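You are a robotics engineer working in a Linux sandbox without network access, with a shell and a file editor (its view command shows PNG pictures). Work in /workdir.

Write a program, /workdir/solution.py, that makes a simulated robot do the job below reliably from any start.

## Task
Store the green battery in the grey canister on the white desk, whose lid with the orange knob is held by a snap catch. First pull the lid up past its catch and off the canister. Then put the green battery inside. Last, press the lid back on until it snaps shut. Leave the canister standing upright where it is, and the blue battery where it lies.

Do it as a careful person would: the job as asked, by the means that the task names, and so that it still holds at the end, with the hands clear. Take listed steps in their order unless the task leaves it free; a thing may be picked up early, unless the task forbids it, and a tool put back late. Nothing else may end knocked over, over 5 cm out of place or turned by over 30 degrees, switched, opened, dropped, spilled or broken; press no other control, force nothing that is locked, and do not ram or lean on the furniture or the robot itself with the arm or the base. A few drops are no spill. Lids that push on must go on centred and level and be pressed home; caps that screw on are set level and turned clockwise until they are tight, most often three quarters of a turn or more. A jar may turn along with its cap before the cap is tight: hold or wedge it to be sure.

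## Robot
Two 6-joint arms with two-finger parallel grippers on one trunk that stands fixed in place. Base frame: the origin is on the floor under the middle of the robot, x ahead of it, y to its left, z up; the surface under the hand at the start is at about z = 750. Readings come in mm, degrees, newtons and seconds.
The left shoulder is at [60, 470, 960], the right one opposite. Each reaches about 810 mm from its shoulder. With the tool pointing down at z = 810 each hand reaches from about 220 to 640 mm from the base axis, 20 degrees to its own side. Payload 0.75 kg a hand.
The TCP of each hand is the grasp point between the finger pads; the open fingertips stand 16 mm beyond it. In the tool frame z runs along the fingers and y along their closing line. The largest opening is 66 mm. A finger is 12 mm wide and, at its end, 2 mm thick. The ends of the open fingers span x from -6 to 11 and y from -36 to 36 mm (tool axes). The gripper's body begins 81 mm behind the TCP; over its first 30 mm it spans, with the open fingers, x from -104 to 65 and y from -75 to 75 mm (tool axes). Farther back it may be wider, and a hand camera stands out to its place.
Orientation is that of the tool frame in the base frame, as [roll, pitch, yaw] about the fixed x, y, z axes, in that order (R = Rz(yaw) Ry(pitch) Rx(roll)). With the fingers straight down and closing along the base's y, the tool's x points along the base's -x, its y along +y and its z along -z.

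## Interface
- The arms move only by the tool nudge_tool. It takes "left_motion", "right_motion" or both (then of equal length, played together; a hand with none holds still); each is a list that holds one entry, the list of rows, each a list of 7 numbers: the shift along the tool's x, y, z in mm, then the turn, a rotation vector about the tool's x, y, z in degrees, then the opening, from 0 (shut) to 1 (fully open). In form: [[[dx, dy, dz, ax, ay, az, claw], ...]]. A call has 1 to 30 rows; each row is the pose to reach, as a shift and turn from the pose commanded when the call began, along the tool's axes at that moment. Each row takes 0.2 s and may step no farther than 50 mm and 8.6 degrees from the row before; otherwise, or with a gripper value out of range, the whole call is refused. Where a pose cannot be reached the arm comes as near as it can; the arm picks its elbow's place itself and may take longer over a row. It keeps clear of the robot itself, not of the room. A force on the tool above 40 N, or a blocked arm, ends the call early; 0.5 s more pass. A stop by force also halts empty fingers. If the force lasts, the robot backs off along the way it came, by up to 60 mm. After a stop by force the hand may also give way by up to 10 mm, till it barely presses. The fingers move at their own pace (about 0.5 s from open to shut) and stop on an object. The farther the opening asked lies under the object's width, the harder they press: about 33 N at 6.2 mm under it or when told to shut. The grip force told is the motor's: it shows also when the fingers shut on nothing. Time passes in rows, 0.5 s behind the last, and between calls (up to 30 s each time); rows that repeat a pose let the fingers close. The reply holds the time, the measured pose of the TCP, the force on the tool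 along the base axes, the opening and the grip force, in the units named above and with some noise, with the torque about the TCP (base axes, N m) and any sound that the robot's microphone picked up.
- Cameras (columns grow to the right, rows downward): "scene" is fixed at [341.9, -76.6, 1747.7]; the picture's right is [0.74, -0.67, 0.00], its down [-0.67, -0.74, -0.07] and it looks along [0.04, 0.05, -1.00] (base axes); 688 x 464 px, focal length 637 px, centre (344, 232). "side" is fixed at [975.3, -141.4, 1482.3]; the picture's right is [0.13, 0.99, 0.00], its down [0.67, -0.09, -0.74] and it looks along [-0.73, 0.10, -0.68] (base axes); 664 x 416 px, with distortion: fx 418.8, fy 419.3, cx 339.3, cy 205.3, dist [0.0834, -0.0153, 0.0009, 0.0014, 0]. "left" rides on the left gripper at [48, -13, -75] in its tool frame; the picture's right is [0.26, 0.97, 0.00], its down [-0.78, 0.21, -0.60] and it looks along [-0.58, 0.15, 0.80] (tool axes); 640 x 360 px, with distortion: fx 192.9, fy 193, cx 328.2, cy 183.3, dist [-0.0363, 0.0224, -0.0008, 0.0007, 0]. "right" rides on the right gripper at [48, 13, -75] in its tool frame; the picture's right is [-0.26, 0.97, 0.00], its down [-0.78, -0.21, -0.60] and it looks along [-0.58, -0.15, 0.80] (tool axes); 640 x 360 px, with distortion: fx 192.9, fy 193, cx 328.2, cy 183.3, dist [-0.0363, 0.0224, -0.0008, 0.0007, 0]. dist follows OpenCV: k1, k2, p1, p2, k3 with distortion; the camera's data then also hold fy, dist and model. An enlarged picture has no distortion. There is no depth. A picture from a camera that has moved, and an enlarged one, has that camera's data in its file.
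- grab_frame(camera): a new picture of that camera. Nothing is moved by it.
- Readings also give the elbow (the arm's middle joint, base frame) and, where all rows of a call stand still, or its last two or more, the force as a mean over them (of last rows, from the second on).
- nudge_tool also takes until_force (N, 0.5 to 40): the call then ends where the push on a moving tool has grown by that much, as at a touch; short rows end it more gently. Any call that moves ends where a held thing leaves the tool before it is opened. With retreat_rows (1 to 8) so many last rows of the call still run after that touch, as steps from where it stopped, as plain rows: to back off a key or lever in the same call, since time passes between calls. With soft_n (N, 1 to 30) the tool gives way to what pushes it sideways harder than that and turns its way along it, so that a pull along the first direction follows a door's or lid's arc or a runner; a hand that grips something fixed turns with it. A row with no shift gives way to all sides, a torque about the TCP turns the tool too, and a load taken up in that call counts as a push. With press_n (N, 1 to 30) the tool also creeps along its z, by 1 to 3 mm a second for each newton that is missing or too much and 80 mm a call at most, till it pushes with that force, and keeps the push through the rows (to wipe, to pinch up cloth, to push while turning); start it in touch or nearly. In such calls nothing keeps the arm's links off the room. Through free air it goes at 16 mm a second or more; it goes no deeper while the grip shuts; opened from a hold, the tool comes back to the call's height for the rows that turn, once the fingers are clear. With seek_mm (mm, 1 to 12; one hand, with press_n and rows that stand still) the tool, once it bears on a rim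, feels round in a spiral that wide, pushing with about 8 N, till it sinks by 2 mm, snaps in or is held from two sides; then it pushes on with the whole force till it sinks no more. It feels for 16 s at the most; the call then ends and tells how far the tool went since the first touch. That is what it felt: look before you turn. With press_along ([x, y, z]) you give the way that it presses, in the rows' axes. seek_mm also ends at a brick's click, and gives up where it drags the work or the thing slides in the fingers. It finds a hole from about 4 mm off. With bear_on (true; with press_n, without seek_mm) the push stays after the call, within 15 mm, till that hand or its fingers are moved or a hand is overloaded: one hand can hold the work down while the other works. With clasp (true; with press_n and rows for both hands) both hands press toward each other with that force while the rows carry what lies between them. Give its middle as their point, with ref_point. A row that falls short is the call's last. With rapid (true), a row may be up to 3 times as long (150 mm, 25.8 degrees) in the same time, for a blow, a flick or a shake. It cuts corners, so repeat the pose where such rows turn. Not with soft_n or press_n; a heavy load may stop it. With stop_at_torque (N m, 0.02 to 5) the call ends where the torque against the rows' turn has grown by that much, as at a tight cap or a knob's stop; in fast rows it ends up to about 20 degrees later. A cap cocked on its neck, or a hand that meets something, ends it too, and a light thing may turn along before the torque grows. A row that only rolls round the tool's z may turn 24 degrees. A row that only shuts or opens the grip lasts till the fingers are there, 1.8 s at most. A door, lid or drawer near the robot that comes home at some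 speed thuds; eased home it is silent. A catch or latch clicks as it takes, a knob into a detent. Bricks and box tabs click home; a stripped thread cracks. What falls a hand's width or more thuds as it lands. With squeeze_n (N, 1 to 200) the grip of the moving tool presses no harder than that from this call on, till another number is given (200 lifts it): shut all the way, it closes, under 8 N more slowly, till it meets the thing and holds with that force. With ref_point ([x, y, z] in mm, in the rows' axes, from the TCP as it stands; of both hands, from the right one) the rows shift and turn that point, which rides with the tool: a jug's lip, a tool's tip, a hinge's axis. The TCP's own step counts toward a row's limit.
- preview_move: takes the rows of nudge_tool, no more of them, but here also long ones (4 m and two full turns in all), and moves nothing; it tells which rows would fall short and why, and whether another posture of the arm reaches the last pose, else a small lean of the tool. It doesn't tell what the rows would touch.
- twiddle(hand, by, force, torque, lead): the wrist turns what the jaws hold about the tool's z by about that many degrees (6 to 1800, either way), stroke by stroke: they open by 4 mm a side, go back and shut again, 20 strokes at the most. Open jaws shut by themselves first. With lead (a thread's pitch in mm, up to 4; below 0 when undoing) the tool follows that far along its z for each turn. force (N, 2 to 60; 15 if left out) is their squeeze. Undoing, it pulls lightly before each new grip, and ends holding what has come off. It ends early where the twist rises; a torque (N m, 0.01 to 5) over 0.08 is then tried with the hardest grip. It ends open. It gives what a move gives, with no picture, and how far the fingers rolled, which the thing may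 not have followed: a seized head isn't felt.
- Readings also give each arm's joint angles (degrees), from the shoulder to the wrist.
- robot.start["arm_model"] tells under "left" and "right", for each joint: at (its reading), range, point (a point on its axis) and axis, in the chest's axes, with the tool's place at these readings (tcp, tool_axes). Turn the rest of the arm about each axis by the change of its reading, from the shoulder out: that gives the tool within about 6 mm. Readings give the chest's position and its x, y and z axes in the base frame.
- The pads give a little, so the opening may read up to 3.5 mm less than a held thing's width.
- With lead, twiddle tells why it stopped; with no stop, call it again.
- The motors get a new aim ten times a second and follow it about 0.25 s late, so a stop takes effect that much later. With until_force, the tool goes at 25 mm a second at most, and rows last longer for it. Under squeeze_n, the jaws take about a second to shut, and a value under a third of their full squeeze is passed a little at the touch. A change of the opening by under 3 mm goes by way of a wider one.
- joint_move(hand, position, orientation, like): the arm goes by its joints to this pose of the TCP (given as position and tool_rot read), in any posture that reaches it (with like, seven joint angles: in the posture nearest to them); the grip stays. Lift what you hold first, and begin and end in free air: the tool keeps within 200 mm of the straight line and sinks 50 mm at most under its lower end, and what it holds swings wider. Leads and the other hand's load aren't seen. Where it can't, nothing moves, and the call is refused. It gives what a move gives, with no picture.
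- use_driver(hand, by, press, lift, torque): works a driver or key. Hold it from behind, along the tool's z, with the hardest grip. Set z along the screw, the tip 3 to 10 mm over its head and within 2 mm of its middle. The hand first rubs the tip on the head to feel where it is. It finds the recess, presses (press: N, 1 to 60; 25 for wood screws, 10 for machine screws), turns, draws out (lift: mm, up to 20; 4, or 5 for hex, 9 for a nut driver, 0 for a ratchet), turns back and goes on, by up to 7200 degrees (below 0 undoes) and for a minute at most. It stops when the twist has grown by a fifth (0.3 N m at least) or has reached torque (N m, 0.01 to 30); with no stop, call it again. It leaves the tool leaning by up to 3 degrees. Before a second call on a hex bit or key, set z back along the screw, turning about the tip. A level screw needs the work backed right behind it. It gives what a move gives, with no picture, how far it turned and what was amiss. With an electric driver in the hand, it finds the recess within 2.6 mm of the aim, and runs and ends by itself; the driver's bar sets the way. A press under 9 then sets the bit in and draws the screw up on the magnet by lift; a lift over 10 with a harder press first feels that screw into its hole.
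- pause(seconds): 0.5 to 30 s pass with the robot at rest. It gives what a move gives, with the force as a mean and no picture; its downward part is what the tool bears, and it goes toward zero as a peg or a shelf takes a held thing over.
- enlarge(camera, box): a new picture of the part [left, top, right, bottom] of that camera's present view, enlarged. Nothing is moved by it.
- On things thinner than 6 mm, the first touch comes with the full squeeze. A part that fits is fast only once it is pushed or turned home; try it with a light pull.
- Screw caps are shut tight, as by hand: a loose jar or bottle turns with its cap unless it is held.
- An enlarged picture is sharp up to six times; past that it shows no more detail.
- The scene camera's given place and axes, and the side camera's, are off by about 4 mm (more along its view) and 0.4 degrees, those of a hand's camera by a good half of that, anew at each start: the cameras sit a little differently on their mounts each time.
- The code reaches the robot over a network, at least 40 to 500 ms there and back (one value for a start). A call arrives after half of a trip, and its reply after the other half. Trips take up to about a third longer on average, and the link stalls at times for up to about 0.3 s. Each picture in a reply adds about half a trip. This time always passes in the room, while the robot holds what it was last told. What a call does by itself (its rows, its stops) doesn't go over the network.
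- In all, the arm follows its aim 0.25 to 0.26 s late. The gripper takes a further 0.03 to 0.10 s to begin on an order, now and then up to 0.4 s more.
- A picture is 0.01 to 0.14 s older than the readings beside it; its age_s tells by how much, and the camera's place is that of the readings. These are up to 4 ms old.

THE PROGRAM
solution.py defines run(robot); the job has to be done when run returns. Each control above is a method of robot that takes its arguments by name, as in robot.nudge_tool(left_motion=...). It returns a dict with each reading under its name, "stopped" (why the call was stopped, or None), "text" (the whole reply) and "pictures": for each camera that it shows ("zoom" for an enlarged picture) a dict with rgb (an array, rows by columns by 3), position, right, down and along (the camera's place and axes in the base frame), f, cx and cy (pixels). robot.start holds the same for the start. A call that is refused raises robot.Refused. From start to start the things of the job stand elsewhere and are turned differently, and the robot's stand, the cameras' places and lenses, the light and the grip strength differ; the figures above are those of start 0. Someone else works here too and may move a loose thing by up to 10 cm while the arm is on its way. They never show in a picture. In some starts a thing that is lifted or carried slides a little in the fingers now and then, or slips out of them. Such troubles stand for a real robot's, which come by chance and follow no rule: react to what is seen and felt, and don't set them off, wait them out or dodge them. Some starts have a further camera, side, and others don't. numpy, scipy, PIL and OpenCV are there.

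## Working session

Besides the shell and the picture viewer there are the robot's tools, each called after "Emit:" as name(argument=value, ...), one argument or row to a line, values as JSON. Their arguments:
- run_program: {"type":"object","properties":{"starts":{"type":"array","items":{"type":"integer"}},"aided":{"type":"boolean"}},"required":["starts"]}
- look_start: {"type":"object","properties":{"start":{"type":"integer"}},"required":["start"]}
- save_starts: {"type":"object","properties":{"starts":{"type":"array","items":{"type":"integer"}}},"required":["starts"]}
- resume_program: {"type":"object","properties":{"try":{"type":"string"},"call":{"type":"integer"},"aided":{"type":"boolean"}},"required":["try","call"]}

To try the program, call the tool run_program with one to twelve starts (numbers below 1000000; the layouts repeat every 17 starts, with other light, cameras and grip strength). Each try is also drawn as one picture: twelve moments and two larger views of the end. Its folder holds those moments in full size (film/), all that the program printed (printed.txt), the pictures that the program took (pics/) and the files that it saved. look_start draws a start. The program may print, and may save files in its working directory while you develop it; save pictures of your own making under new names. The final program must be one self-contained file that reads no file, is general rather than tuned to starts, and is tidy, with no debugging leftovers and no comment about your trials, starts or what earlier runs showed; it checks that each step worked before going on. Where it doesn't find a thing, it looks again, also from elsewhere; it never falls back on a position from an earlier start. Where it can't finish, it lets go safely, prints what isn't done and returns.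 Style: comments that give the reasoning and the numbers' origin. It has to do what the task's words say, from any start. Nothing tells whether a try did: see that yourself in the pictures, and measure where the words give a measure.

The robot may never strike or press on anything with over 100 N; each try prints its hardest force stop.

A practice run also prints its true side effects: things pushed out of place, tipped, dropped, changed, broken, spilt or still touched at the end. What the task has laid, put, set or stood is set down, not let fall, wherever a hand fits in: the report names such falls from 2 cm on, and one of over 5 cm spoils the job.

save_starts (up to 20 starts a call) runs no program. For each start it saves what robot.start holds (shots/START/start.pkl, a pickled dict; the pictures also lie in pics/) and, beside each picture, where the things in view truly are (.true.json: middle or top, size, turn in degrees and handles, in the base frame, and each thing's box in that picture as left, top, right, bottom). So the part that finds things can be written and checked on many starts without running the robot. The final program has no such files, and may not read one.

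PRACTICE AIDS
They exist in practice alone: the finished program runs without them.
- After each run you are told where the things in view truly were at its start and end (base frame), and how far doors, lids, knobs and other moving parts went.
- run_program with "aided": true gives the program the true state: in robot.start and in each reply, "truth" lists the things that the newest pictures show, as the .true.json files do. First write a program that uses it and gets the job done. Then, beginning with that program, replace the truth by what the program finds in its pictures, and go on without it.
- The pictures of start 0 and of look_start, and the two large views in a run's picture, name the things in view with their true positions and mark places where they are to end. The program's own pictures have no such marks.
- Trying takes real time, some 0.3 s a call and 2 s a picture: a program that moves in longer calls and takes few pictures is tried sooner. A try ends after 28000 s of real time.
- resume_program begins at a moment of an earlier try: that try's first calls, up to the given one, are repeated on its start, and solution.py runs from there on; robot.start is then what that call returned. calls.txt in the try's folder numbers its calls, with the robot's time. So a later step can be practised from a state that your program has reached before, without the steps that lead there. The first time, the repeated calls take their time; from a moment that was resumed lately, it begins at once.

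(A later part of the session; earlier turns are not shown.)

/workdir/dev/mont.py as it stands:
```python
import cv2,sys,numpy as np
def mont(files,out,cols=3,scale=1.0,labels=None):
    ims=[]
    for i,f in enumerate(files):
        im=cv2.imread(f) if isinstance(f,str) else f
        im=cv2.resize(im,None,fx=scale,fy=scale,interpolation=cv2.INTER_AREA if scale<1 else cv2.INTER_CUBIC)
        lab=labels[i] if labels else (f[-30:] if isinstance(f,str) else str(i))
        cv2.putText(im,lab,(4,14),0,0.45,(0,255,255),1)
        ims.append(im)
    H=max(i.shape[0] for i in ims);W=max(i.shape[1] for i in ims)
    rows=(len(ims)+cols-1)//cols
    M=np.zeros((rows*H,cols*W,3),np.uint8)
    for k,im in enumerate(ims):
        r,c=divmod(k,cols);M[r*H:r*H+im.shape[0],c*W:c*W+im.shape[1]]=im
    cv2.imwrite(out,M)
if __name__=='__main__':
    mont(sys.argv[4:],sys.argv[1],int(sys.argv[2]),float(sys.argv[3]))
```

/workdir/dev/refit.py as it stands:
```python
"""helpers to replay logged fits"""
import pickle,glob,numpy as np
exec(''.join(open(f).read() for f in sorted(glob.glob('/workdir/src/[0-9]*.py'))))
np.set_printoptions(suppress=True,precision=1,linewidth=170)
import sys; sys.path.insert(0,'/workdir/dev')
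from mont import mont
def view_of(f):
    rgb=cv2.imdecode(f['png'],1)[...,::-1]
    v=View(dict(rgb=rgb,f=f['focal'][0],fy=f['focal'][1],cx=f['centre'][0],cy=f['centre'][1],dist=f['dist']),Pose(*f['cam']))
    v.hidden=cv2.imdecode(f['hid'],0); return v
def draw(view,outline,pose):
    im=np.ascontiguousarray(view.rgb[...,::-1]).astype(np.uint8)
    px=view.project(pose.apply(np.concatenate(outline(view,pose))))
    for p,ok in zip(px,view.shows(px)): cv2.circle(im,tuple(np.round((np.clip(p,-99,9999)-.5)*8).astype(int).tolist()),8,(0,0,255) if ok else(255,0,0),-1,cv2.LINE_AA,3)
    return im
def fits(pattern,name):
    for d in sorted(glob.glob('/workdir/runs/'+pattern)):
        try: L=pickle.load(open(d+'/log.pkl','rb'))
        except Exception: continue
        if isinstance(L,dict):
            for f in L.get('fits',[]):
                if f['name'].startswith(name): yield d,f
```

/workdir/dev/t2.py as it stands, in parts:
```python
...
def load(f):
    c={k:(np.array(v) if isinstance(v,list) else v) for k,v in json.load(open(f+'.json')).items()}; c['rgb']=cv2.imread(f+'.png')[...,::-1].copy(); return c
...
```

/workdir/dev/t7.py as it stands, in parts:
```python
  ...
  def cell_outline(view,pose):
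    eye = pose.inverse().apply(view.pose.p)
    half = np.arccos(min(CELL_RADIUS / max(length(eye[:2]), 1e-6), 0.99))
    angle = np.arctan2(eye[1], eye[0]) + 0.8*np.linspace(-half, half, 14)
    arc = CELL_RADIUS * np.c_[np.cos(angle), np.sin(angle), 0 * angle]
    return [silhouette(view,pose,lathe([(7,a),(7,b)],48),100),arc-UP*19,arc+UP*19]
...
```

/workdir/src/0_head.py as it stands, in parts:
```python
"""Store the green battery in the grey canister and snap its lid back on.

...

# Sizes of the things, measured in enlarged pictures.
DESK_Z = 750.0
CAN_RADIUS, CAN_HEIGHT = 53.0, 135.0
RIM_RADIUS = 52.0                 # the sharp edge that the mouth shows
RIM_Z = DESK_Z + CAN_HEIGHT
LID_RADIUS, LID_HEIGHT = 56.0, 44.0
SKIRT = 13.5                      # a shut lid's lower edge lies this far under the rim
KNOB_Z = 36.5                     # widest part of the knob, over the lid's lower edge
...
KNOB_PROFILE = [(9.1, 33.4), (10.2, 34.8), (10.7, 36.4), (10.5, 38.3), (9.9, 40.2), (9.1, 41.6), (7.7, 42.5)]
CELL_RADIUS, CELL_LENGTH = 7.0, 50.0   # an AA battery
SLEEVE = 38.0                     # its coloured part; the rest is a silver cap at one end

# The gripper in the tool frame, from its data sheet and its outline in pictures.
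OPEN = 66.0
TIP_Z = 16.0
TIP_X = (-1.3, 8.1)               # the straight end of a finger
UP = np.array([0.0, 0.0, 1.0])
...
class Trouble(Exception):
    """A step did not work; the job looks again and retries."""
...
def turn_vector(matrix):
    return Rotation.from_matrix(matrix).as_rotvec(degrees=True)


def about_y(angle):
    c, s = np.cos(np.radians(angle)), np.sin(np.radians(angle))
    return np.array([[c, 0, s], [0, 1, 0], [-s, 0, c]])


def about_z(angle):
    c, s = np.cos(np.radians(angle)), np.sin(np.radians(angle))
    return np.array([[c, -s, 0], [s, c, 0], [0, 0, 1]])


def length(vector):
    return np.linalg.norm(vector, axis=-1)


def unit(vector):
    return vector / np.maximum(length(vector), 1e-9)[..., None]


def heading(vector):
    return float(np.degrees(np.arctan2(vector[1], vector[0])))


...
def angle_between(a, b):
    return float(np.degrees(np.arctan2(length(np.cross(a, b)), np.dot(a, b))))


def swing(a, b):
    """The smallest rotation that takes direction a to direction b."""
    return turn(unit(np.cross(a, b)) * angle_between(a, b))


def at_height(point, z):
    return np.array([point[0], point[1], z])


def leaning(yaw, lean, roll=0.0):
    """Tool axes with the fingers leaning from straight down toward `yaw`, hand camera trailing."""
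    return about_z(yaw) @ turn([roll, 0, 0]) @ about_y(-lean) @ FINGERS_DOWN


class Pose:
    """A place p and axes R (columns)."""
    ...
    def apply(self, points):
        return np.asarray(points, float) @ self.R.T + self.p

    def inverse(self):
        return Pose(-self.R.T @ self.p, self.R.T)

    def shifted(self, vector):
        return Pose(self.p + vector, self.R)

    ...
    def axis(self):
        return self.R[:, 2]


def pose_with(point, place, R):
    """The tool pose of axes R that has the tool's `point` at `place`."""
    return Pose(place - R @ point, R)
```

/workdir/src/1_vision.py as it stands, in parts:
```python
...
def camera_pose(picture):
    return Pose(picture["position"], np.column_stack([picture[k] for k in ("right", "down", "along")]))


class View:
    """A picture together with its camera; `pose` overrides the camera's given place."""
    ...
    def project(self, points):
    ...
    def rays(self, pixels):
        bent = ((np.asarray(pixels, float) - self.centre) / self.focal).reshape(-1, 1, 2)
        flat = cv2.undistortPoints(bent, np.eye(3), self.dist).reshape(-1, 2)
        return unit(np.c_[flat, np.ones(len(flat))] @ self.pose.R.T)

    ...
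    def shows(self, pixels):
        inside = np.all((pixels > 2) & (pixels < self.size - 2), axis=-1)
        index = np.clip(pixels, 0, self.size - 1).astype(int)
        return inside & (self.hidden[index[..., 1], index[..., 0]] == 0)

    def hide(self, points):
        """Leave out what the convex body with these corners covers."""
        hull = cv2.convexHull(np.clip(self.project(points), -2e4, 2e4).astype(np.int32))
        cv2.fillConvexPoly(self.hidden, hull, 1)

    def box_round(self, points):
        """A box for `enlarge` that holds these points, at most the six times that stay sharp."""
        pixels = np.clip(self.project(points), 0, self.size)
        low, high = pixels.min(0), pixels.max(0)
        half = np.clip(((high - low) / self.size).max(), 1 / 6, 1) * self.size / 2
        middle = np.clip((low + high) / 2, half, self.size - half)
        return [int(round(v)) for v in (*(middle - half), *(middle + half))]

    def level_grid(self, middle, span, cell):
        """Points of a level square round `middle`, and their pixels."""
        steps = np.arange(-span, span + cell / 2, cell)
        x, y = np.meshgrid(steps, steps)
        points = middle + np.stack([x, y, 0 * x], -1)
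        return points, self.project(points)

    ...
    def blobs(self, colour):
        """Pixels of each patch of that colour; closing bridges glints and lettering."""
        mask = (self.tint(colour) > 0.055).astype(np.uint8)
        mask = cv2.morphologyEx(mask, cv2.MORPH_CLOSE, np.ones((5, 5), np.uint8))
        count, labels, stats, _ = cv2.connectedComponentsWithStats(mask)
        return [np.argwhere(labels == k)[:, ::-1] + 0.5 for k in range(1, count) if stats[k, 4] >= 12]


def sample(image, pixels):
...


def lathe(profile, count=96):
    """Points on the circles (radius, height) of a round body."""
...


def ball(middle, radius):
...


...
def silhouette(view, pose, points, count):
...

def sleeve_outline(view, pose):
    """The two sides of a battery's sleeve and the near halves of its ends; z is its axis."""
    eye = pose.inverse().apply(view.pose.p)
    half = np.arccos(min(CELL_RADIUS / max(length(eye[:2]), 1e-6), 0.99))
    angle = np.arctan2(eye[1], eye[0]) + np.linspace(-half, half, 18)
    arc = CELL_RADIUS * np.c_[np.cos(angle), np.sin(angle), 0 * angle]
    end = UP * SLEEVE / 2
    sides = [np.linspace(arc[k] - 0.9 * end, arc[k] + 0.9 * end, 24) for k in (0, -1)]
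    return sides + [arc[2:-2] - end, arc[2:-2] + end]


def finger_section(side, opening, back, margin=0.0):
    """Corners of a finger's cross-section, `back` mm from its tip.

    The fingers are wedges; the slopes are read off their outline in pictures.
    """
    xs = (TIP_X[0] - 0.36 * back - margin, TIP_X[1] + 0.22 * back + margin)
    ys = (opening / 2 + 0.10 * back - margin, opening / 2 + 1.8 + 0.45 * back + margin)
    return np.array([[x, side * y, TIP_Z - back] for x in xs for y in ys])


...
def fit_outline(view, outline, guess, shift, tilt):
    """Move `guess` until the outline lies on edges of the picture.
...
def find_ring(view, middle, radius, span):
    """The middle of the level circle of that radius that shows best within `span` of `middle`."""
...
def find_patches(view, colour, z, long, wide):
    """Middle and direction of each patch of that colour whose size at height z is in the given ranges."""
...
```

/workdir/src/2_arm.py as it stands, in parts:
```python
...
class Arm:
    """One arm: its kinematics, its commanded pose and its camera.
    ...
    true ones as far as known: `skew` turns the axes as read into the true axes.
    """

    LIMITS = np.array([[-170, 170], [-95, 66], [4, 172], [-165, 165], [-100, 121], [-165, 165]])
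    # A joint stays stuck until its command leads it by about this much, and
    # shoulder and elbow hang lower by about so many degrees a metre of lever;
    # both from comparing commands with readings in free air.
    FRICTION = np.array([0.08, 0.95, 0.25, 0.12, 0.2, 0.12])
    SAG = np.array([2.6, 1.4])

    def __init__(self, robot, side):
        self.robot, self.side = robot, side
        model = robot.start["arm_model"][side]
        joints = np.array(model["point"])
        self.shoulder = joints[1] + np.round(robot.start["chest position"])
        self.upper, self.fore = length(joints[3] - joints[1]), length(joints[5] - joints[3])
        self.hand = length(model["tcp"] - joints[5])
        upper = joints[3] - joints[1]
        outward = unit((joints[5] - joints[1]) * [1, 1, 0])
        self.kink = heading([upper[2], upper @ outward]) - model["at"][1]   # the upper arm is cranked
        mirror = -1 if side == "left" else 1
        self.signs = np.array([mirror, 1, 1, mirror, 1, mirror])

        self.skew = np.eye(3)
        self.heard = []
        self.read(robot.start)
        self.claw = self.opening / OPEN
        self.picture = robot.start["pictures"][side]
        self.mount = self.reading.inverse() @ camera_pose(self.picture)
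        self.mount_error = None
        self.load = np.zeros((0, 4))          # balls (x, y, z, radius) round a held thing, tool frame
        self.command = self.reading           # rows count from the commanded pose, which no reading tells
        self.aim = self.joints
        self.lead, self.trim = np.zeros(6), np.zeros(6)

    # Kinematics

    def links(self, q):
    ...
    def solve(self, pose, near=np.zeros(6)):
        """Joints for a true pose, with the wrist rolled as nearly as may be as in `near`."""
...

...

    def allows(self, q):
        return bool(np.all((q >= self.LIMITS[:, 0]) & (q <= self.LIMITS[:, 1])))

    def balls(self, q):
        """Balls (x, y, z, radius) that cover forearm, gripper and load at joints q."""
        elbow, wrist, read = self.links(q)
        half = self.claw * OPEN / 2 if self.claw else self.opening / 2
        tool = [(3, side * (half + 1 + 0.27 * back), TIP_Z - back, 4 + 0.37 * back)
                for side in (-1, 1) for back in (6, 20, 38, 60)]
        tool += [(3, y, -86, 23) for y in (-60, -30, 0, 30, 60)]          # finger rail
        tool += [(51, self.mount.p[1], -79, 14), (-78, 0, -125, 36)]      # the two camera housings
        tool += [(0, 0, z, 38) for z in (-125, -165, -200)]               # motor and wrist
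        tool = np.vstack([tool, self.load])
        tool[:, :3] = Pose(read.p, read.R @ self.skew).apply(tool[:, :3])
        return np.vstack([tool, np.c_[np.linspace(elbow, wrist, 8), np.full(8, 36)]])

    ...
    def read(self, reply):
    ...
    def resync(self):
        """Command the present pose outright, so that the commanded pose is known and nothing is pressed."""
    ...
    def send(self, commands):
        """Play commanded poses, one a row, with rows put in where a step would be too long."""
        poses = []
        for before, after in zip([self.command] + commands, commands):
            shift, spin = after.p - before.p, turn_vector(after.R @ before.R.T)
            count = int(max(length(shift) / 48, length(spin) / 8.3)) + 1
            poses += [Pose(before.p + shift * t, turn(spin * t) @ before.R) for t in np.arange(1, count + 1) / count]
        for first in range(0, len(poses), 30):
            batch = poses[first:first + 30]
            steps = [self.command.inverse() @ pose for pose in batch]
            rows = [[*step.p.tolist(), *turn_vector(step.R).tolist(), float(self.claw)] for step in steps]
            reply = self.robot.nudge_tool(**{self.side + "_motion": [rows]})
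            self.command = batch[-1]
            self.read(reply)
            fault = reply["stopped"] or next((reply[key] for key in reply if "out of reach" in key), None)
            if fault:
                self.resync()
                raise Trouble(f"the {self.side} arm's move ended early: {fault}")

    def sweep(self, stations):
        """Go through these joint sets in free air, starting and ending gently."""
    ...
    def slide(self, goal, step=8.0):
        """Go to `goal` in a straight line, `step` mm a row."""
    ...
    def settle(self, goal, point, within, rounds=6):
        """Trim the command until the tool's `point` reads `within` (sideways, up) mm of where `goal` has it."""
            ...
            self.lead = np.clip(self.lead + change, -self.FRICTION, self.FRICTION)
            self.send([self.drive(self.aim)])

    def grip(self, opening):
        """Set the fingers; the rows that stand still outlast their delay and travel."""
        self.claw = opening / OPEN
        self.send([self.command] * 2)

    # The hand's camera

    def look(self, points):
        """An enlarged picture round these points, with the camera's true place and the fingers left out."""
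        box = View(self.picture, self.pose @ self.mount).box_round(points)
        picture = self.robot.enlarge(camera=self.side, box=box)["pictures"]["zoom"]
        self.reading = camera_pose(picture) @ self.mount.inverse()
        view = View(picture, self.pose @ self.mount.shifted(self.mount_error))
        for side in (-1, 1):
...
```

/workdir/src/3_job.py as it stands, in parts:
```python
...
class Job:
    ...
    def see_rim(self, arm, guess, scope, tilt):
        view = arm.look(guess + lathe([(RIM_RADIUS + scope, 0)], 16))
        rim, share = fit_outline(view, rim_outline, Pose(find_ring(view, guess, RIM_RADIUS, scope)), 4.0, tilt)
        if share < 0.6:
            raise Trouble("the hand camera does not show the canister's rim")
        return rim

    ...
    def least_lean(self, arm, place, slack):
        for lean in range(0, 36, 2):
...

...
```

View /workdir/view/a.png

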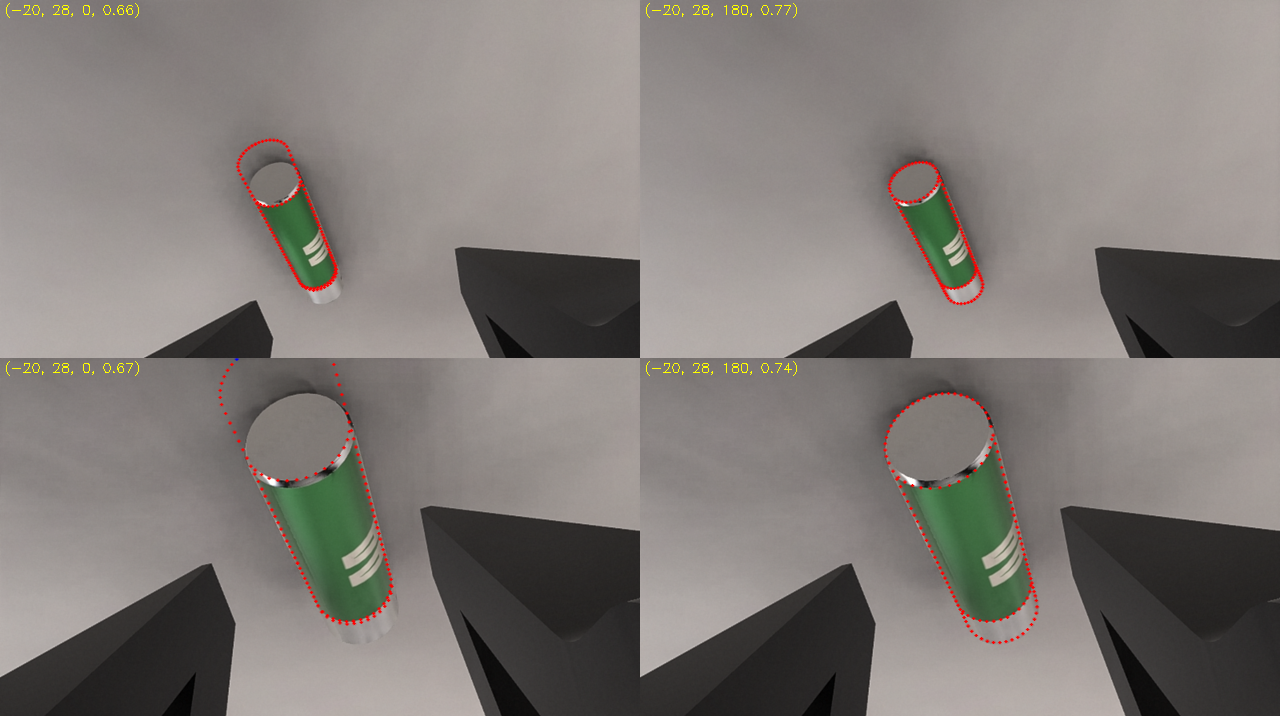

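```bash
cd /workdir && cp -r src src_old1 && python3 - <<'E'
import re
def sub(f,a,b):
    s=open(f).read(); assert s.count(a)==1,(f,a,s.count(a)); open(f,'w').write(s.replace(a,b))
sub('src/0_head.py','SKIRT = 13.5 ','SKIRT = 11.3 ')
sub('src/0_head.py','''CELL_RADIUS, CELL_LENGTH = 7.0, 50.0   # an AA battery
SLEEVE = 38.0                     # its coloured part; the rest is a silver cap at one end
''','''CELL_RADIUS, CELL_LENGTH = 7.0, 49.2   # an AA battery ("cell" in the code), without its button
CELL_Z = DESK_Z + CELL_RADIUS
SLEEVE = (-23.4, 14.6)            # its coloured part, from its middle; the rest is a silver cap
''')
s=open('src/1_vision.py').read()
a=s.index('def sleeve_outline'); b=s.index('def finger_section')
s=s[:a]+'''def cell_outline(view, pose):
    """A battery's silhouette and the near halves of its sleeve's ends; z is its axis."""
    eye = pose.inverse().apply(view.pose.p)
    half = np.arccos(min(CELL_RADIUS / max(length(eye[:2]), 1e-6), 0.99))
    angle = np.arctan2(eye[1], eye[0]) + 0.8 * np.linspace(-half, half, 14)
    arc = CELL_RADIUS * np.c_[np.cos(angle), np.sin(angle), 0 * angle]
    body = lathe([(CELL_RADIUS, -CELL_LENGTH / 2), (CELL_RADIUS, CELL_LENGTH / 2)], 48)
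    return [silhouette(view, pose, body, 100)] + [arc + UP * end for end in SLEEVE]


'''+s[b:]
s=s.rstrip('\n')+'''


# Each of these gives the thing's pose, or None where the view does not show it.

def best_fit(view, outline, guesses, shift, tilt):
    fits = [fit_outline(view, outline, guess, shift, tilt) for guess in guesses]
    pose, share = max(fits, key=lambda fit: fit[1], default=(None, 0))
    return pose if share > 0.55 else None         # chance edges cover less than half of an outline


def find_lid(view, heights, shift, tilt):
    """The lid, found by its knob, with its lower edge near one of these heights."""
    knobs = [p for z in heights for p, _ in find_patches(view, "orange", z + KNOB_Z, (12, 50), (9, 30))]
    return best_fit(view, lid_outline, [Pose(p - UP * KNOB_Z) for p in knobs], shift, tilt)


def find_rim(view, near, span, tilt):
    return best_fit(view, rim_outline, [Pose(find_ring(view, near, RIM_RADIUS, span))], 4.0, tilt)


def find_cell(view, colour, near):
    """The battery of that colour nearest to `near`, roughly: by its sleeve alone."""
    cells = [Pose(p, swing(UP, axis)) for p, axis in find_patches(view, colour, CELL_Z, (25, 66), (6, 28))]
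    return min(cells, key=lambda cell: length(cell.p - near), default=None)


'''
open('src/1_vision.py','w').write(s)

f='src/2_arm.py'
sub(f,'''        self.signs = np.array([mirror, 1, 1, mirror, 1, mirror])
''','''        self.signs = np.array([mirror, 1, 1, mirror, 1, mirror])
        self.rest = self.signs * [70.0, -25, 108, 0, 97, 0]     # folded over the robot, out of the cameras' way
''')
sub(f,'''        self.mount_error = None
        self.load = np.zeros((0, 4))          # balls (x, y, z, radius) round a held thing, tool frame
''','''        self.mount_error, self.mount_share = np.zeros(3), 0.5
        self.cargo, self.held = None, None    # what the fingers hold, and its pose in the tool frame
''')
sub(f,'''        tool = np.vstack([tool, self.load])
''','''        if self.cargo:
            tool += [(*self.held.apply(point), radius) for point, radius in self.CARGO[self.cargo]]
        tool = np.array(tool, float)
''')
sub(f,'''    SAG = np.array([2.6, 1.4])
''','''    SAG = np.array([2.6, 1.4])
    CARGO = {"lid": [(point, 13) for point in lathe([(45, 11)], 12)],     # balls that cover a held thing
             "battery": [(UP * z, 10) for z in (-17, 0, 17)]}
''')
sub(f,'''            if fault:
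                self.resync()
''','''            if self.cargo and self.opening < 6:       # both things are at least twice as wide
                fault, self.cargo = f"the {self.cargo} slipped out of the fingers", None
            if fault:
                self.resync()
''')
sub(f,'''    def allows(self, q):''','''    def least_lean(self, place, slack):
        """How far the fingers must lean outward to get to `place` with that much reach to spare."""
        leans = (lean for lean in range(0, 42, 2) if self.slack(Pose(place, self.outward(place, lean))) > slack)
        return next(leans, 42)

    def outward(self, place, lean=0.0):
        return leaning(heading(place - self.shoulder), lean)

    def allows(self, q):''')
s=open(f).read()
a=s.index("    # The hand's camera")
s=s[:a]+'''    def take(self, cargo, pose, widths):
        """Shut the fingers on the thing at `pose` and check by their opening that it is there."""
        self.grip(0)
        if not widths[0] < self.opening < widths[1]:
            raise Trouble(f"the fingers shut to {self.opening} mm, not on the {cargo}")
        self.cargo, self.held = cargo, self.pose.inverse() @ pose

    def release(self, opening):
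        self.cargo = None
        self.grip(opening)

    def set_down(self, goal, opening):
        """Lower the cargo toward `goal` until the desk bears it, let go, and tell where it lies.

        The force reading is mostly friction, so the touch is told by the tool
        staying behind: 3.5 mm are about 5 N on these soft joints.
        """
        self.slide(goal.shifted(UP * 14), 5)
        self.settle(goal.shifted(UP * 14), self.held.p, (4, 1), 2)
        for height in range(8, -21, -4):
            self.slide(goal.shifted(UP * height), 4)
            if self.pose.p[2] - goal.p[2] - height > 3.5:
                self.resync()
                self.release(opening)
                return self.pose @ self.held
        raise Trouble(f"no desk is felt under the {self.cargo}")

    # The hand's camera

    def look(self, points=None):
        """A picture, enlarged round these points, with the camera's true place and the fingers left out."""
        if points is None:
            picture = self.robot.grab_frame(camera=self.side)["pictures"][self.side]
        else:
            box = View(self.picture, self.pose @ self.mount).box_round(points)
            picture = self.robot.enlarge(camera=self.side, box=box)["pictures"]["zoom"]
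        self.reading = camera_pose(picture) @ self.mount.inverse()
        view = View(picture, self.pose @ self.mount.shifted(self.mount_error))
        for side in (-1, 1):
            wedge = [finger_section(side, self.opening, back, margin) for back, margin in ((-1, 1), (42, 1.5), (58, 9))]
            view.hide(self.pose.apply(np.vstack(wedge[:2])))
            view.hide(self.pose.apply(np.vstack(wedge[1:])))
        return view

    def calibrate(self):
        """Find how the camera sits on its mount from the open fingers, whose place in the tool is known.

        They show best against the white desk, so the clearest view so far counts.
        """
        corners = np.vstack([finger_section(side, OPEN, back, 4) for side in (-1, 1) for back in (-6, 25)])
        box = View(self.picture, self.mount).box_round(corners)
        picture = self.robot.enlarge(camera=self.side, box=box)["pictures"]["zoom"]
        fingers, share = fit_outline(View(picture, self.mount), fingers_outline, Pose(np.zeros(3)), 4.0, 0.001)
        if share > self.mount_share:
            self.mount_error, self.mount_share = -fingers.p, share

    def level(self, seen, axis):
        """A thing whose true axis is known shows the hand's own tilt; correct the hand and the thing."""
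        pose = self.pose
        back = swing(seen.axis, axis)
        self.skew = self.reading.R.T @ back @ pose.R
        return Pose(pose.p + back @ (seen.p - pose.p), swing(UP, axis))


'''
open(f,'w').write(s)
E
cat > src/3_plan.py <<'E'
# ---------------------------------------------------------------- planning

PLATE_X, PLATE_Z = 183.0, 835.0           # front edge and top of the plate that the arms stand on
KNOB_GRIP = np.array([2.5, 0.0, 7.5])     # the knob's widest part here leaves the tips 4 mm over the lid
DEEPEST = 66.0                            # the TCP under the rim; rail and hand camera meet the rim at 71
FLOOR_Z = CELL_Z + 4                      # a battery's middle on the canister's floor
LONGEST_FALL = 43.0                       # of that middle; the battery's lower end falls less far


class Desk:
    """A map of the bare desk: the largest light, plain area round some places known to be on it."""

    CELL = 4.0

    def __init__(self, view, places):
        places = [at_height(place, DESK_Z) for place in places]
        self.points, pixels = view.level_grid(np.mean(places, axis=0), 420, self.CELL)
        shade = np.log(sample(cv2.GaussianBlur(view.rgb.mean(2), (0, 0), 2.0), pixels) + 20)
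        near = np.min([length(self.points - place) for place in places], axis=0) < 130
        light = shade > np.percentile(shade[near], 75) - 0.45         # shadows pass, the floor does not
        plain = light & (np.hypot(*np.gradient(shade)) < 0.03) & view.shows(pixels)
        labels, _ = ndimage.label(ndimage.binary_opening(plain, iterations=3))
        bare = labels == 1 + np.bincount(labels[near], minlength=2)[1:].argmax()
        self.room = self.CELL * ndimage.distance_transform_edt(np.pad(bare, 1))[1:-1, 1:-1]

    def spots(self, least):
        """Places, 24 mm apart, with at least that much bare desk all round, and how much they have."""
        points, room = self.points[::6, ::6], self.room[::6, ::6]
        return list(zip(points[room >= least], room[room >= least]))

    def room_at(self, place):
        column, row = np.clip((place - self.points[0, 0])[:2] / self.CELL + 0.5, 0, len(self.room) - 1).astype(int)
        return self.room[row, column]


def gap_to_post(balls, middle, radius, top):
    """Least distance of the balls from an upright cylinder on the desk."""
    beside, above = length(balls[:, :2] - middle[:2]) - radius, balls[:, 2] - top
    outside = np.hypot(np.maximum(beside, 0), np.maximum(above, 0))
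    return float((outside + np.minimum(np.maximum(beside, above), 0) - balls[:, 3]).min())


def short_of(value, wanted):
    return max(0.0, wanted - value)


def knob_grip(arm, place, lean):
    """The tool pose that holds the knob of a level lid at `place`."""
    return pose_with(KNOB_GRIP, place + UP * KNOB_Z, arm.outward(place, lean))


def lid_lean(arm, places):
    """The lean at which the arm can hold the lid 50 mm over all these places."""
    return max(arm.least_lean(place + UP * (KNOB_Z + KNOB_GRIP[2] + 50), 14) for place in places)


def carrying_lid(arm, place):
    """The tool pose that has the lid level at `place`, however it sits in the fingers."""
    R = arm.outward(place)
    return pose_with(arm.held.p, place, swing(R @ arm.held.axis, UP) @ R)


def plunge(arm, rim, depth):
    """The tool pose, as upright as the reach lets it be, with the TCP that far inside the canister."""
    lean = arm.least_lean(rim - UP * depth, 8)
    depth = min(depth, DEEPEST - 60 * np.tan(np.radians(lean)))       # leaning lowers the hand camera
    return pose_with(np.array([1.0, 0.0, -depth]), rim, arm.outward(rim, lean))


class CellGrip:
    """A grip across one end of a lying battery, the fingers leaning along it toward `yaw`.

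    The gripper is wider than the canister and cannot reach its floor.  Held
    like this, the battery points down when the fingers are upright, and its
    free end gets as near to the floor as it can.
    """

    def __init__(self, arm, yaw, lean, roll):
        self.arm, self.yaw, self.lean, self.roll = arm, yaw, lean, roll
        self.R = leaning(yaw, lean, roll)
        # The fingers' lowest corner stays 1.2 mm over the desk, and the battery's
        # end stands out 3 mm behind their rear edge, which slopes by 12.4 degrees.
        height = CELL_RADIUS - 1.2 - 8 * abs(np.sin(np.radians(roll)))
        edge = np.array([TIP_X[1], 0, TIP_Z]) - about_y(-12.4)[:, 2] * height / np.cos(np.radians(lean + 12.4))
        self.middle = edge - about_y(lean)[:, 0] * (CELL_LENGTH / 2 - 3)

    def at(self, place):
        """The tool pose that has the battery's middle at `place`."""
        return pose_with(self.middle, place, self.R)


class Room:
    """Where things were last seen, and the moves that keep clear of them."""

    def __init__(self, arms):
        self.arms = arms
        self.desk = None
        self.can = None                   # the middle of its rim
        self.lid = self.green = self.blue = None

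    def other(self, arm):
        return self.arms[arm is self.arms[0]]

    def clearance(self, balls, other):
        """Least distance of an arm's balls from the things, the robot's plate and the other arm's balls."""
        posts = []
        if self.can is not None:
            posts.append((self.can, CAN_RADIUS, RIM_Z))
        if self.lid:
            posts += [(self.lid.p, LID_RADIUS, self.lid.p[2] + 24), (self.lid.p, 11, self.lid.p[2] + LID_HEIGHT)]
        if self.blue:
            posts.append((self.blue.p, 32, CELL_Z + CELL_RADIUS))
        plate = np.hypot(np.maximum(balls[:, 0] - PLATE_X, 0), np.maximum(balls[:, 2] - PLATE_Z, 0))
        apart = (length(balls[:, None, :3] - other[:, :3]) - other[:, 3]).min(1)
        return min([(np.minimum(plate, apart) - balls[:, 3]).min()] + [gap_to_post(balls, *post) for post in posts])

    def way(self, arm, goal):
        """Stations to the joints `goal`, with the shoulder raised at either end as far as is needed."""
        other = self.other(arm).balls(self.other(arm).aim)

        def gap(q):
            balls = arm.balls(q)
            return min(self.clearance(balls, other), (balls[:, 2] - balls[:, 3]).min() - DESK_Z)

        ends = min(gap(arm.aim), gap(goal))
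        best, stations = -np.inf, None
        for first, second in sorted(itertools.product((0, 8, 16, 26), repeat=2), key=sum):
            way = [arm.aim, arm.aim - first * np.eye(6)[1], goal - second * np.eye(6)[1], goal]
            least = min(gap(q) for a, b in zip(way, way[1:])
                        for q in np.linspace(a, b, int(np.abs((b - a) / [2, 2, 3, 5, 5, 8]).max()) + 2))
            if least > best + 1 and all(map(arm.allows, way[1:])):
                best, stations = least, way[1:]
                if best > min(ends - 2, 30):
                    break
        if best < min(ends - 4, 12):
            raise Trouble(f"there is no clear way for the {arm.side} arm")
        return stations

    def strain(self, arm, pose):
        """How awkward it is to come down on this pose from 40 mm above; infinite where it can't be done.

        The weights make each shortfall comparable with a millimetre of the battery's fall.
        """
        poses = [pose, pose.shifted(UP * 40)]
        slack = min(map(arm.slack, poses))
        if slack < 6:
            return np.inf
        joints = [arm.solve(pose) for pose in poses]
        if not all(map(arm.allows, joints)) or np.abs(joints[0] - joints[1]).max() > 40:
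            return np.inf
        gap = min(self.clearance(arm.balls(q), self.other(arm).resting) for q in joints)
        if gap < 10:
            return np.inf
        bend = min(abs(q[4]) for q in joints)         # a straight wrist has to spin to make small turns
        under_wrist = self.desk.room_at(pose.p - pose.axis * arm.hand)    # over bare desk nothing is in its way
        return (0.15 * short_of(slack, 25) + 0.25 * short_of(gap, 30) + 0.25 * short_of(bend, 20)
                + 0.02 * short_of(under_wrist, 80))

    def fall(self, grip):
        """How far the battery's middle would drop in the canister."""
        return plunge(grip.arm, self.can, DEEPEST).apply(grip.middle)[2] - self.can[2] + RIM_Z - FLOOR_Z

    def cell_grip(self, cell, present=None, leans=range(0, 53, 4), rolls=range(-20, 21, 4)):
        """The cost and the best of the grips on this battery, keeping near a `present` one."""
        best = np.inf, None
        for arm, sign, lean, roll in itertools.product(self.arms, (-1, 1), leans, rolls):
            grip = CellGrip(arm, heading(sign * cell.axis), lean, roll)
            cost = self.strain(arm, grip.at(cell.p)) + 0.012 * roll ** 2 + 0.2 * short_of(44, lean)
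            if present:
                cost += 5 * (arm is not present.arm) + 0.1 * min(length(turn_vector(grip.R @ present.R.T)), 50)
            if cost < best[0]:
                fall = self.fall(grip)
                cost += fall if fall < LONGEST_FALL else LONGEST_FALL + 8     # it has to be taken twice
                best = min(best, (cost, grip), key=lambda choice: choice[0])
        return best

    def cell_spot(self, grip):
        """The tool pose that lays the held battery where it can be taken with a good grip."""
        arm, choices = grip.arm, []
        spots = sorted(self.desk.spots(50), key=lambda spot: length(spot[0] - self.green.p))
        for (spot, room), turned in itertools.product(spots[::3], range(-90, 91, 30)):
            place, yaw = at_height(spot, CELL_Z), heading(spot - arm.shoulder) + turned
            pose = CellGrip(arm, yaw, grip.lean, 0).at(place)
            cost = self.strain(arm, pose) + 0.02 * length(place - self.green.p) + 0.1 * short_of(room, 90)
            if cost < np.inf:
                choices.append((cost, pose, Pose(place, about_z(yaw) @ about_y(90))))
        choices = [(cost + self.cell_grip(cell, leans=(28, 40), rolls=(0,))[0], pose)
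                   for cost, pose, cell in sorted(choices, key=lambda choice: choice[0])[:80]]
        return cheapest(choices, "there is no free spot for the battery within reach")

    def lid_spot(self):
        """An arm and a free spot for the lid, near the canister and out of the way to the green battery."""
        grip = self.cell_grip(self.green)[1]
        reaching = grip.arm.balls(grip.arm.solve(grip.at(self.green.p))) if grip else np.array([[*self.green.p, 30]])
        choices = []
        for arm, (spot, room) in itertools.product(self.arms, self.desk.spots(LID_RADIUS + 14)):
            lean = lid_lean(arm, [self.can, spot])
            apart = min(gap_to_post(reaching, spot, LID_RADIUS, DESK_Z + LID_HEIGHT),
                        length(spot - self.green.p) - LID_RADIUS - CELL_LENGTH / 2)
            if lean <= 40 and apart > 15:
                cost = self.strain(arm, knob_grip(arm, spot, lean)) + 0.3 * lean + 0.02 * length(spot - self.can)
                choices.append((cost + 0.15 * short_of(room, 110) + 0.2 * short_of(apart, 60), (arm, spot)))
        return cheapest(choices, "there is no free spot for the lid within reach")


def cheapest(choices, complaint):
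    cost, choice = min(choices, key=lambda pair: pair[0], default=(np.inf, None))
    if cost == np.inf:
        raise Trouble(complaint)
    return choice


E
rm src/3_job.py
cat > src/4_job.py <<'E'
# ---------------------------------------------------------------- the job

def need(found, what):
    if found is None:
        raise Trouble(f"the hand camera does not show {what}")
    return found


def lid_hull(lid, margin):
    return lid.apply(lathe([(LID_RADIUS + margin, 0), (LID_RADIUS + margin, 18)], 32))


class Job:
    """The steps of the job.  Each starts with empty hands and a fresh look, so each can be begun again."""

    def __init__(self, robot):
        self.robot = robot
        self.arms = [Arm(robot, "left"), Arm(robot, "right")]
        self.room = Room(self.arms)
        self.spot = None                  # where the lid is laid aside
        self.grip = None                  # the grip on the battery
        for arm in self.arms:
            arm.resync()

    # Getting about and finding things

    def travel(self, arm, goal):
        if arm.slack(goal) < 1:
            raise Trouble(f"the {arm.side} arm does not reach {np.round(goal.p)}")
        self.park(self.room.other(arm))
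        arm.sweep(self.room.way(arm, arm.solve(goal)))

    def park(self, *arms):
        for arm in arms:
            if np.abs(arm.aim - arm.rest).max() > 3:
                arm.claw = 1.0
                arm.sweep(self.room.way(arm, arm.rest))

    def fixed_views(self):
        for camera in ("scene", "side"):
            if camera in self.robot.start["pictures"]:
                yield View(self.robot.grab_frame(camera=camera)["pictures"][camera])

    def hand_views(self):
        """The desk as the hands see it from 330 mm above it, near and far, ahead and inward."""
        for arm in self.arms:
            self.park(self.room.other(arm))
            for base, pitch in ((55, 97), (55, 65), (15, 65), (15, 97)):
                arm.claw = 1.0
                arm.sweep(self.room.way(arm, arm.signs * [base, 0.0, 85, 0, pitch, 0]))
                yield arm.look()

    def search(self, what, finder):
        for view in itertools.chain(self.fixed_views(), self.hand_views()):
            found = finder(view)
            if found:
                return found
        raise Trouble(f"no camera shows {what}")

    def survey(self):
        """Park the arms and find the lid and the canister anew; tell whether the lid lies on it."""
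        def open_rim(view):
            view.hide(lid_hull(room.lid, 6))          # it is as round as the rim
            return find_rim(view, at_height(room.can, RIM_Z), 130, 3.0)

        room = self.room
        self.park(*self.arms)
        heights = [RIM_Z - SKIRT] if room.can is None else [RIM_Z - SKIRT, DESK_Z]
        room.lid = Pose(self.search("the lid", lambda view: find_lid(view, heights, 4.0, 4.0)).p)
        covered = room.lid.p[2] > DESK_Z + CAN_HEIGHT / 2
        room.can = room.lid.p + UP * SKIRT if covered else self.search("the canister", open_rim).p
        return covered

    def loose_cell(self, view):
        """The green battery if this view shows it on the desk; notes the blue one too."""
        room = self.room
        room.blue = find_cell(view, "blue", room.can) or room.blue
        cell = find_cell(view, "green", room.green.p if room.green else room.can)
        return cell if cell and CAN_RADIUS < length((cell.p - room.can)[:2]) < 600 else None

    def see_lid(self, arm, guess, shift, tilt):
        view = arm.look(lid_hull(guess, 3 * shift))
        lid = best_fit(view, lid_outline, [guess], shift, tilt) or find_lid(view, [guess.p[2]], 5.0, 8.0)
        return need(lid, "the lid")

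    def see_rim(self, arm, span, tilt):
        view = arm.look(self.room.can + lathe([(RIM_RADIUS + span, 0)], 16))
        if arm.cargo == "lid":
            view.hide(lid_hull(arm.pose @ arm.held, 2))
        return need(find_rim(view, self.room.can, span, tilt), "the canister's rim")

    def see_cell(self, arm, guess, shift, tilt):
        """The green battery's pose; either end of the guess may be the one with the cap."""
        view = arm.look(ball(guess.p, CELL_LENGTH / 2 + shift))
        sleeve = need(max(view.blobs("green"), key=len, default=None), "the green battery")
        middle = view.pose.p + view.rays(sleeve.mean(0))[0] * length(guess.p - view.pose.p)
        guesses = [pose_with(UP * np.mean(SLEEVE), middle, guess.R @ about_y(flip)) for flip in (0, 180)]
        cell = need(best_fit(view, cell_outline, guesses, shift, tilt), "the green battery's outline")
        return arm.level(cell, unit(at_height(cell.axis, 0)))

    # The lid

    def take_lid(self, arm, bound_for):
        """Grip the knob, leaning no more than it takes to reach both here and `bound_for`."""
        def over(height):
            return knob_grip(arm, room.lid.p + UP * height, lid_lean(arm, [room.lid.p, bound_for]))

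        room = self.room
        for _ in range(3):
            expected = room.lid.p
            self.travel(arm, over(50))
            arm.calibrate()
            room.lid = arm.level(need(find_lid(arm.look(), [expected[2]], 6.0, 5.0), "the lid"), UP)
            if length(room.lid.p - expected) < 35:    # more than cameras and arm differ by
                break
        else:
            raise Trouble("the lid does not stay in one place")
        arm.claw = 44 / OPEN
        arm.slide(over(20))
        room.lid = arm.level(self.see_lid(arm, room.lid, 3.0, 2.0), UP)
        arm.slide(over(0), 5)
        arm.settle(over(0), KNOB_GRIP, (0.8, 1.0))
        arm.take("lid", room.lid, (15, 24))
        room.lid = None
        self.check_held_lid(arm)

    def check_held_lid(self, arm):
        """The knob may have slid or turned in the fingers."""
        lid = self.see_lid(arm, arm.pose @ arm.held, 3.0, 4.0)
        arm.held = arm.pose.inverse() @ lid

    def beside_rim(self, arm, offset, height):
        """The lid swung aside by the arm's first joint alone, to the side that has more desk under it."""
        radius = self.room.can - arm.shoulder

        def swung(way):
            return arm.shoulder + about_z(np.degrees(way / length(radius[:2]))) @ radius

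        side = max((-1, 1), key=lambda sign: sum(self.room.desk.room_at(swung(sign * way)) for way in (90, 130, 170)))
        return carrying_lid(arm, swung(side * offset) + UP * height)

    def lay_lid_aside(self, arm):
        self.travel(arm, carrying_lid(arm, self.spot + UP * 35))
        self.check_held_lid(arm)
        self.room.lid = arm.set_down(carrying_lid(arm, self.spot), 44)
        arm.slide(arm.pose.shifted(UP * 45))

    def take_lid_off(self):
        room = self.room
        if not self.survey():
            return
        room.green = self.search("the green battery", self.loose_cell)
        self.park(*self.arms)
        room.desk = Desk(next(self.fixed_views()), [room.can, room.green.p])
        arm, self.spot = room.lid_spot()
        self.take_lid(arm, self.spot)
        room.can = arm.pose.apply(arm.held.p) + UP * SKIRT
        # Straight up, so that the catch gives without the canister being tipped.
        arm.slide(arm.pose.shifted(UP * 45), 3)
        self.check_held_lid(arm)
        arm.slide(self.beside_rim(arm, 50, 30))
        room.can = self.see_rim(arm, 15, 0.001).p     # the canister has stayed behind, open
        self.lay_lid_aside(arm)

    def sight_rim(self, arm):
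        """Find the rim with the lid in hand, which hides it from straight above.

        Seen from aside, the rim seems off by the hand's unknown twist times the
        distance.  Two looks tell that error, and leave none at no distance.
        """
        room = self.room
        self.travel(arm, self.beside_rim(arm, 100, 32))
        self.check_held_lid(arm)
        room.can = arm.level(self.see_rim(arm, 40, 3.0), UP).p
        far_hand, far_rim = complex(*arm.pose.p[:2]), complex(*room.can[:2])
        arm.slide(self.beside_rim(arm, 35, 20))
        rim = self.see_rim(arm, 14, 0.001).p
        hand, seen = complex(*arm.pose.p[:2]), complex(*rim[:2])
        twist = (far_hand - hand) / (far_hand - hand + seen - far_rim)
        if abs(twist - 1) > 0.25:
            raise Trouble("the canister has moved between two looks")
        middle = hand + twist * (seen - hand)
        room.can = np.array([middle.real, middle.imag, rim[2]])

    def press_lid(self, arm):
        """Centre the lid over the rim and press it down until the catch snaps; tell whether it did."""
        def at(height):
            return carrying_lid(arm, self.room.can + UP * height)

        arm.slide(at(10), 5)
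        self.check_held_lid(arm)
        arm.slide(at(4), 3)
        arm.settle(at(4), arm.held.p, (0.5, 1.2), 8)
        arm.heard.clear()
        # The joints give by about a millimetre a newton, so the last step presses with some 20 N.
        for depth in (4, 10, 14, 18, 22, 26, 30):
            arm.slide(at(-depth), 3)
            sunk = self.room.can[2] - arm.pose.apply(arm.held.p)[2]
            if any("snap" in sound for sound in arm.heard):
                arm.slide(at(-depth - 2), 3)
                return True
            if depth > 10 and sunk < SKIRT / 2:       # its edge stands on the rim
                break
        arm.slide(at(30), 4)
        return False

    def put_lid_on(self):
        room = self.room
        if not self.survey():
            self.spot = at_height(room.lid.p, DESK_Z)
        arm = min(self.arms, key=lambda arm: (lid_lean(arm, [room.lid.p, room.can]), length(room.can - arm.shoulder)))
        self.take_lid(arm, room.can)
        arm.slide(arm.pose.shifted(UP * 40), 5)
        for _ in range(3):
            self.sight_rim(arm)
            if self.press_lid(arm):
                break
        else:
            raise Trouble("the lid does not snap shut")
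        arm.resync()
        arm.release(44)
        lid = arm.pose @ arm.held
        arm.slide(arm.pose.shifted(UP * 40), 5)
        room.lid = self.see_lid(arm, lid, 3.0, 2.0)
        if angle_between(room.lid.axis, UP) > 5 or room.can[2] - room.lid.p[2] < SKIRT - 3.5:
            raise Trouble("the lid does not sit level and home")

    # The battery

    def take_cell(self):
        room, self.grip = self.room, None
        for _ in range(5):
            expected, planned = room.green.p, self.choose_grip()
            arm = planned.arm
            self.travel(arm, planned.at(expected + UP * 40))
            arm.calibrate()
            room.green = need(find_cell(arm.look(), "green", expected), "the green battery")
            if length(room.green.p - expected) < 60:
                room.green = self.see_cell(arm, room.green, 10.0, 6.0)
            grip = self.choose_grip()
            if grip.arm is arm and length(room.green.p - expected) < 30 and length(turn_vector(grip.R @ planned.R.T)) < 25:
                break
        else:
            raise Trouble("the green battery does not stay in one place")
        arm.claw = 28 / OPEN
        arm.slide(grip.at(room.green.p + UP * 18), 6)
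        arm.settle(grip.at(room.green.p + UP * 18), grip.middle, (2, 3), 2)
        room.green = self.see_cell(arm, room.green, 4.0, 2.0)
        arm.slide(grip.at(room.green.p), 5)
        arm.settle(grip.at(room.green.p), grip.middle, (1.5, 0.8), 3)
        arm.take("battery", room.green, (10.5, 17))
        arm.slide(grip.at(room.green.p + UP * 40), 6)
        return arm

    def choose_grip(self):
        self.grip = cheapest([self.room.cell_grip(self.room.green, self.grip)], "the green battery lies out of reach")
        return self.grip

    def lay_cell_down(self, arm):
        goal = self.room.cell_spot(self.grip)
        self.travel(arm, goal.shifted(UP * 40))
        self.room.green = arm.set_down(goal, 28)
        arm.slide(goal.shifted(UP * 40))

    def over_canister(self, arm):
        """Get over the mouth, high enough for a battery that hangs straight down, and measure the rim."""
        room = self.room
        self.travel(arm, plunge(arm, room.can, -80))
        room.can = need(find_rim(arm.look(), room.can, 120, 5.0), "the canister's rim").p
        arm.slide(plunge(arm, room.can, -70))
        room.can = arm.level(self.see_rim(arm, 20, 5.0), UP).p

    def cell_inside(self, arm):
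        view = arm.look(self.room.can + lathe([(RIM_RADIUS + 10, 0)], 16))
        patches = find_patches(view, "green", FLOOR_Z, (15, 66), (5, 28))
        return any(length((place - self.room.can)[:2]) < RIM_RADIUS for place, _ in patches)

    def lower_cell_in(self, arm):
        room = self.room
        widest = np.array([0.0, 0.0, -50.0])          # of the fingers, which leave the mouth 5 mm all round
        self.over_canister(arm)
        arm.slide(plunge(arm, room.can, 0))
        room.can = arm.level(self.see_rim(arm, 10, 1.0), UP).p
        arm.slide(plunge(arm, room.can, 20), 6)
        arm.settle(plunge(arm, room.can, 20), widest, (1.0, 2), 3)
        arm.slide(plunge(arm, room.can, DEEPEST), 5)
        arm.settle(plunge(arm, room.can, DEEPEST), widest, (1.5, 1.5), 2)
        if arm.pose.p[2] > plunge(arm, room.can, DEEPEST).p[2] + 6:
            raise Trouble("the fingers do not get down into the canister")
        arm.release(18)                               # any wider and they would touch the wall
        self.withdraw(arm)

    def store_cell(self):
        room = self.room
        for relays in range(3):
            if self.survey():
                raise Trouble("the lid lies on the canister again")
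            loose = next(filter(None, map(self.loose_cell, self.fixed_views())), None)
            if not loose:                             # it may have slipped out over the canister
                arm = min(self.arms, key=lambda arm: length(room.can - arm.shoulder))
                self.over_canister(arm)
                if self.cell_inside(arm):
                    return
            room.green = loose or self.search("the green battery", self.loose_cell)
            arm = self.take_cell()
            if room.fall(self.grip) < LONGEST_FALL or relays == 2:
                break
            self.lay_cell_down(arm)
        self.lower_cell_in(arm)
        if not self.cell_inside(arm):
            raise Trouble("the green battery does not show in the canister")

    # After trouble

    def withdraw(self, arm):
        """Draw the hand straight up out of the canister, or off what it is over."""
        can = self.room.can
        if can is not None and length((arm.pose.p - can)[:2]) < CAN_RADIUS and arm.pose.p[2] < can[2] + TIP_Z:
            middle = at_height(arm.pose.p - arm.pose.axis * (can[2] - arm.pose.p[2]), can[2])
            arm.slide(plunge(arm, middle, 10), 6)
            arm.slide(plunge(arm, middle, -70), 12)
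        elif arm.pose.p[2] < RIM_Z + 90:
            raised = [arm.pose.shifted(UP * height) for height in (45, 30, 15, 0)]
            arm.slide(next((pose for pose in raised if arm.slack(pose) > 2), arm.pose), 5)

    def free_hands(self):
        """Set down what is held, and get the fingers clear of everything."""
        for arm in self.arms:
            if not arm.cargo and not arm.claw and arm.opening > 3:    # shut on something, but amiss
                arm.grip(min(arm.opening + 10, OPEN))
            self.withdraw(arm)
            if arm.cargo == "lid":
                self.lay_lid_aside(arm)
            elif arm.cargo:
                self.lay_cell_down(arm)


def run(robot):
    job = Job(robot)
    steps = [(job.take_lid_off, "the lid is not off the canister"),
             (job.store_cell, "the green battery is not in the canister"),
             (job.put_lid_on, "the lid is not snapped back on"),
             (lambda: job.park(*job.arms), "the hands are not parked")]

    def attempt(step, times, troubled=False):
        for _ in range(times):
            try:
                if troubled:
                    job.free_hands()
                step()
                return True
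            except (Trouble, robot.Refused) as trouble:
                print(f"Trouble: {trouble}.")
                troubled = True
        return False

    for done, (step, _) in enumerate(steps):
        if not attempt(step, 6):
            attempt(steps[-1][0], 3, troubled=True)
            print("Not done: " + "; ".join(words for _, words in steps[done:max(done + 1, 3)]) + ".")
            return
    print("Done: the green battery is in the canister and the lid has snapped shut.")
E
python3 - <<'E'
def sub(f,a,b):
    s=open(f).read(); assert s.count(a)==1,(f,a,s.count(a)); open(f,'w').write(s.replace(a,b))
sub('/workdir/src/2_arm.py','''        self.lead, self.trim = np.zeros(6), np.zeros(6)

    # Kinematics''','''        self.lead, self.trim = np.zeros(6), np.zeros(6)
        self.resting = self.balls(self.rest)

    # Kinematics''')
E
cat > dev/t8.py <<'E'
exec(open('dev/refit.py').read())
import json,time
class R: pass
ims=[]
for s in range(17):
    r=R(); r.start=pickle.load(open(f'shots/{s}/start.pkl','rb'))
    T=[o for f in glob.glob(f'shots/{s}/pics/*.true.json') for o in json.load(open(f))['things']]
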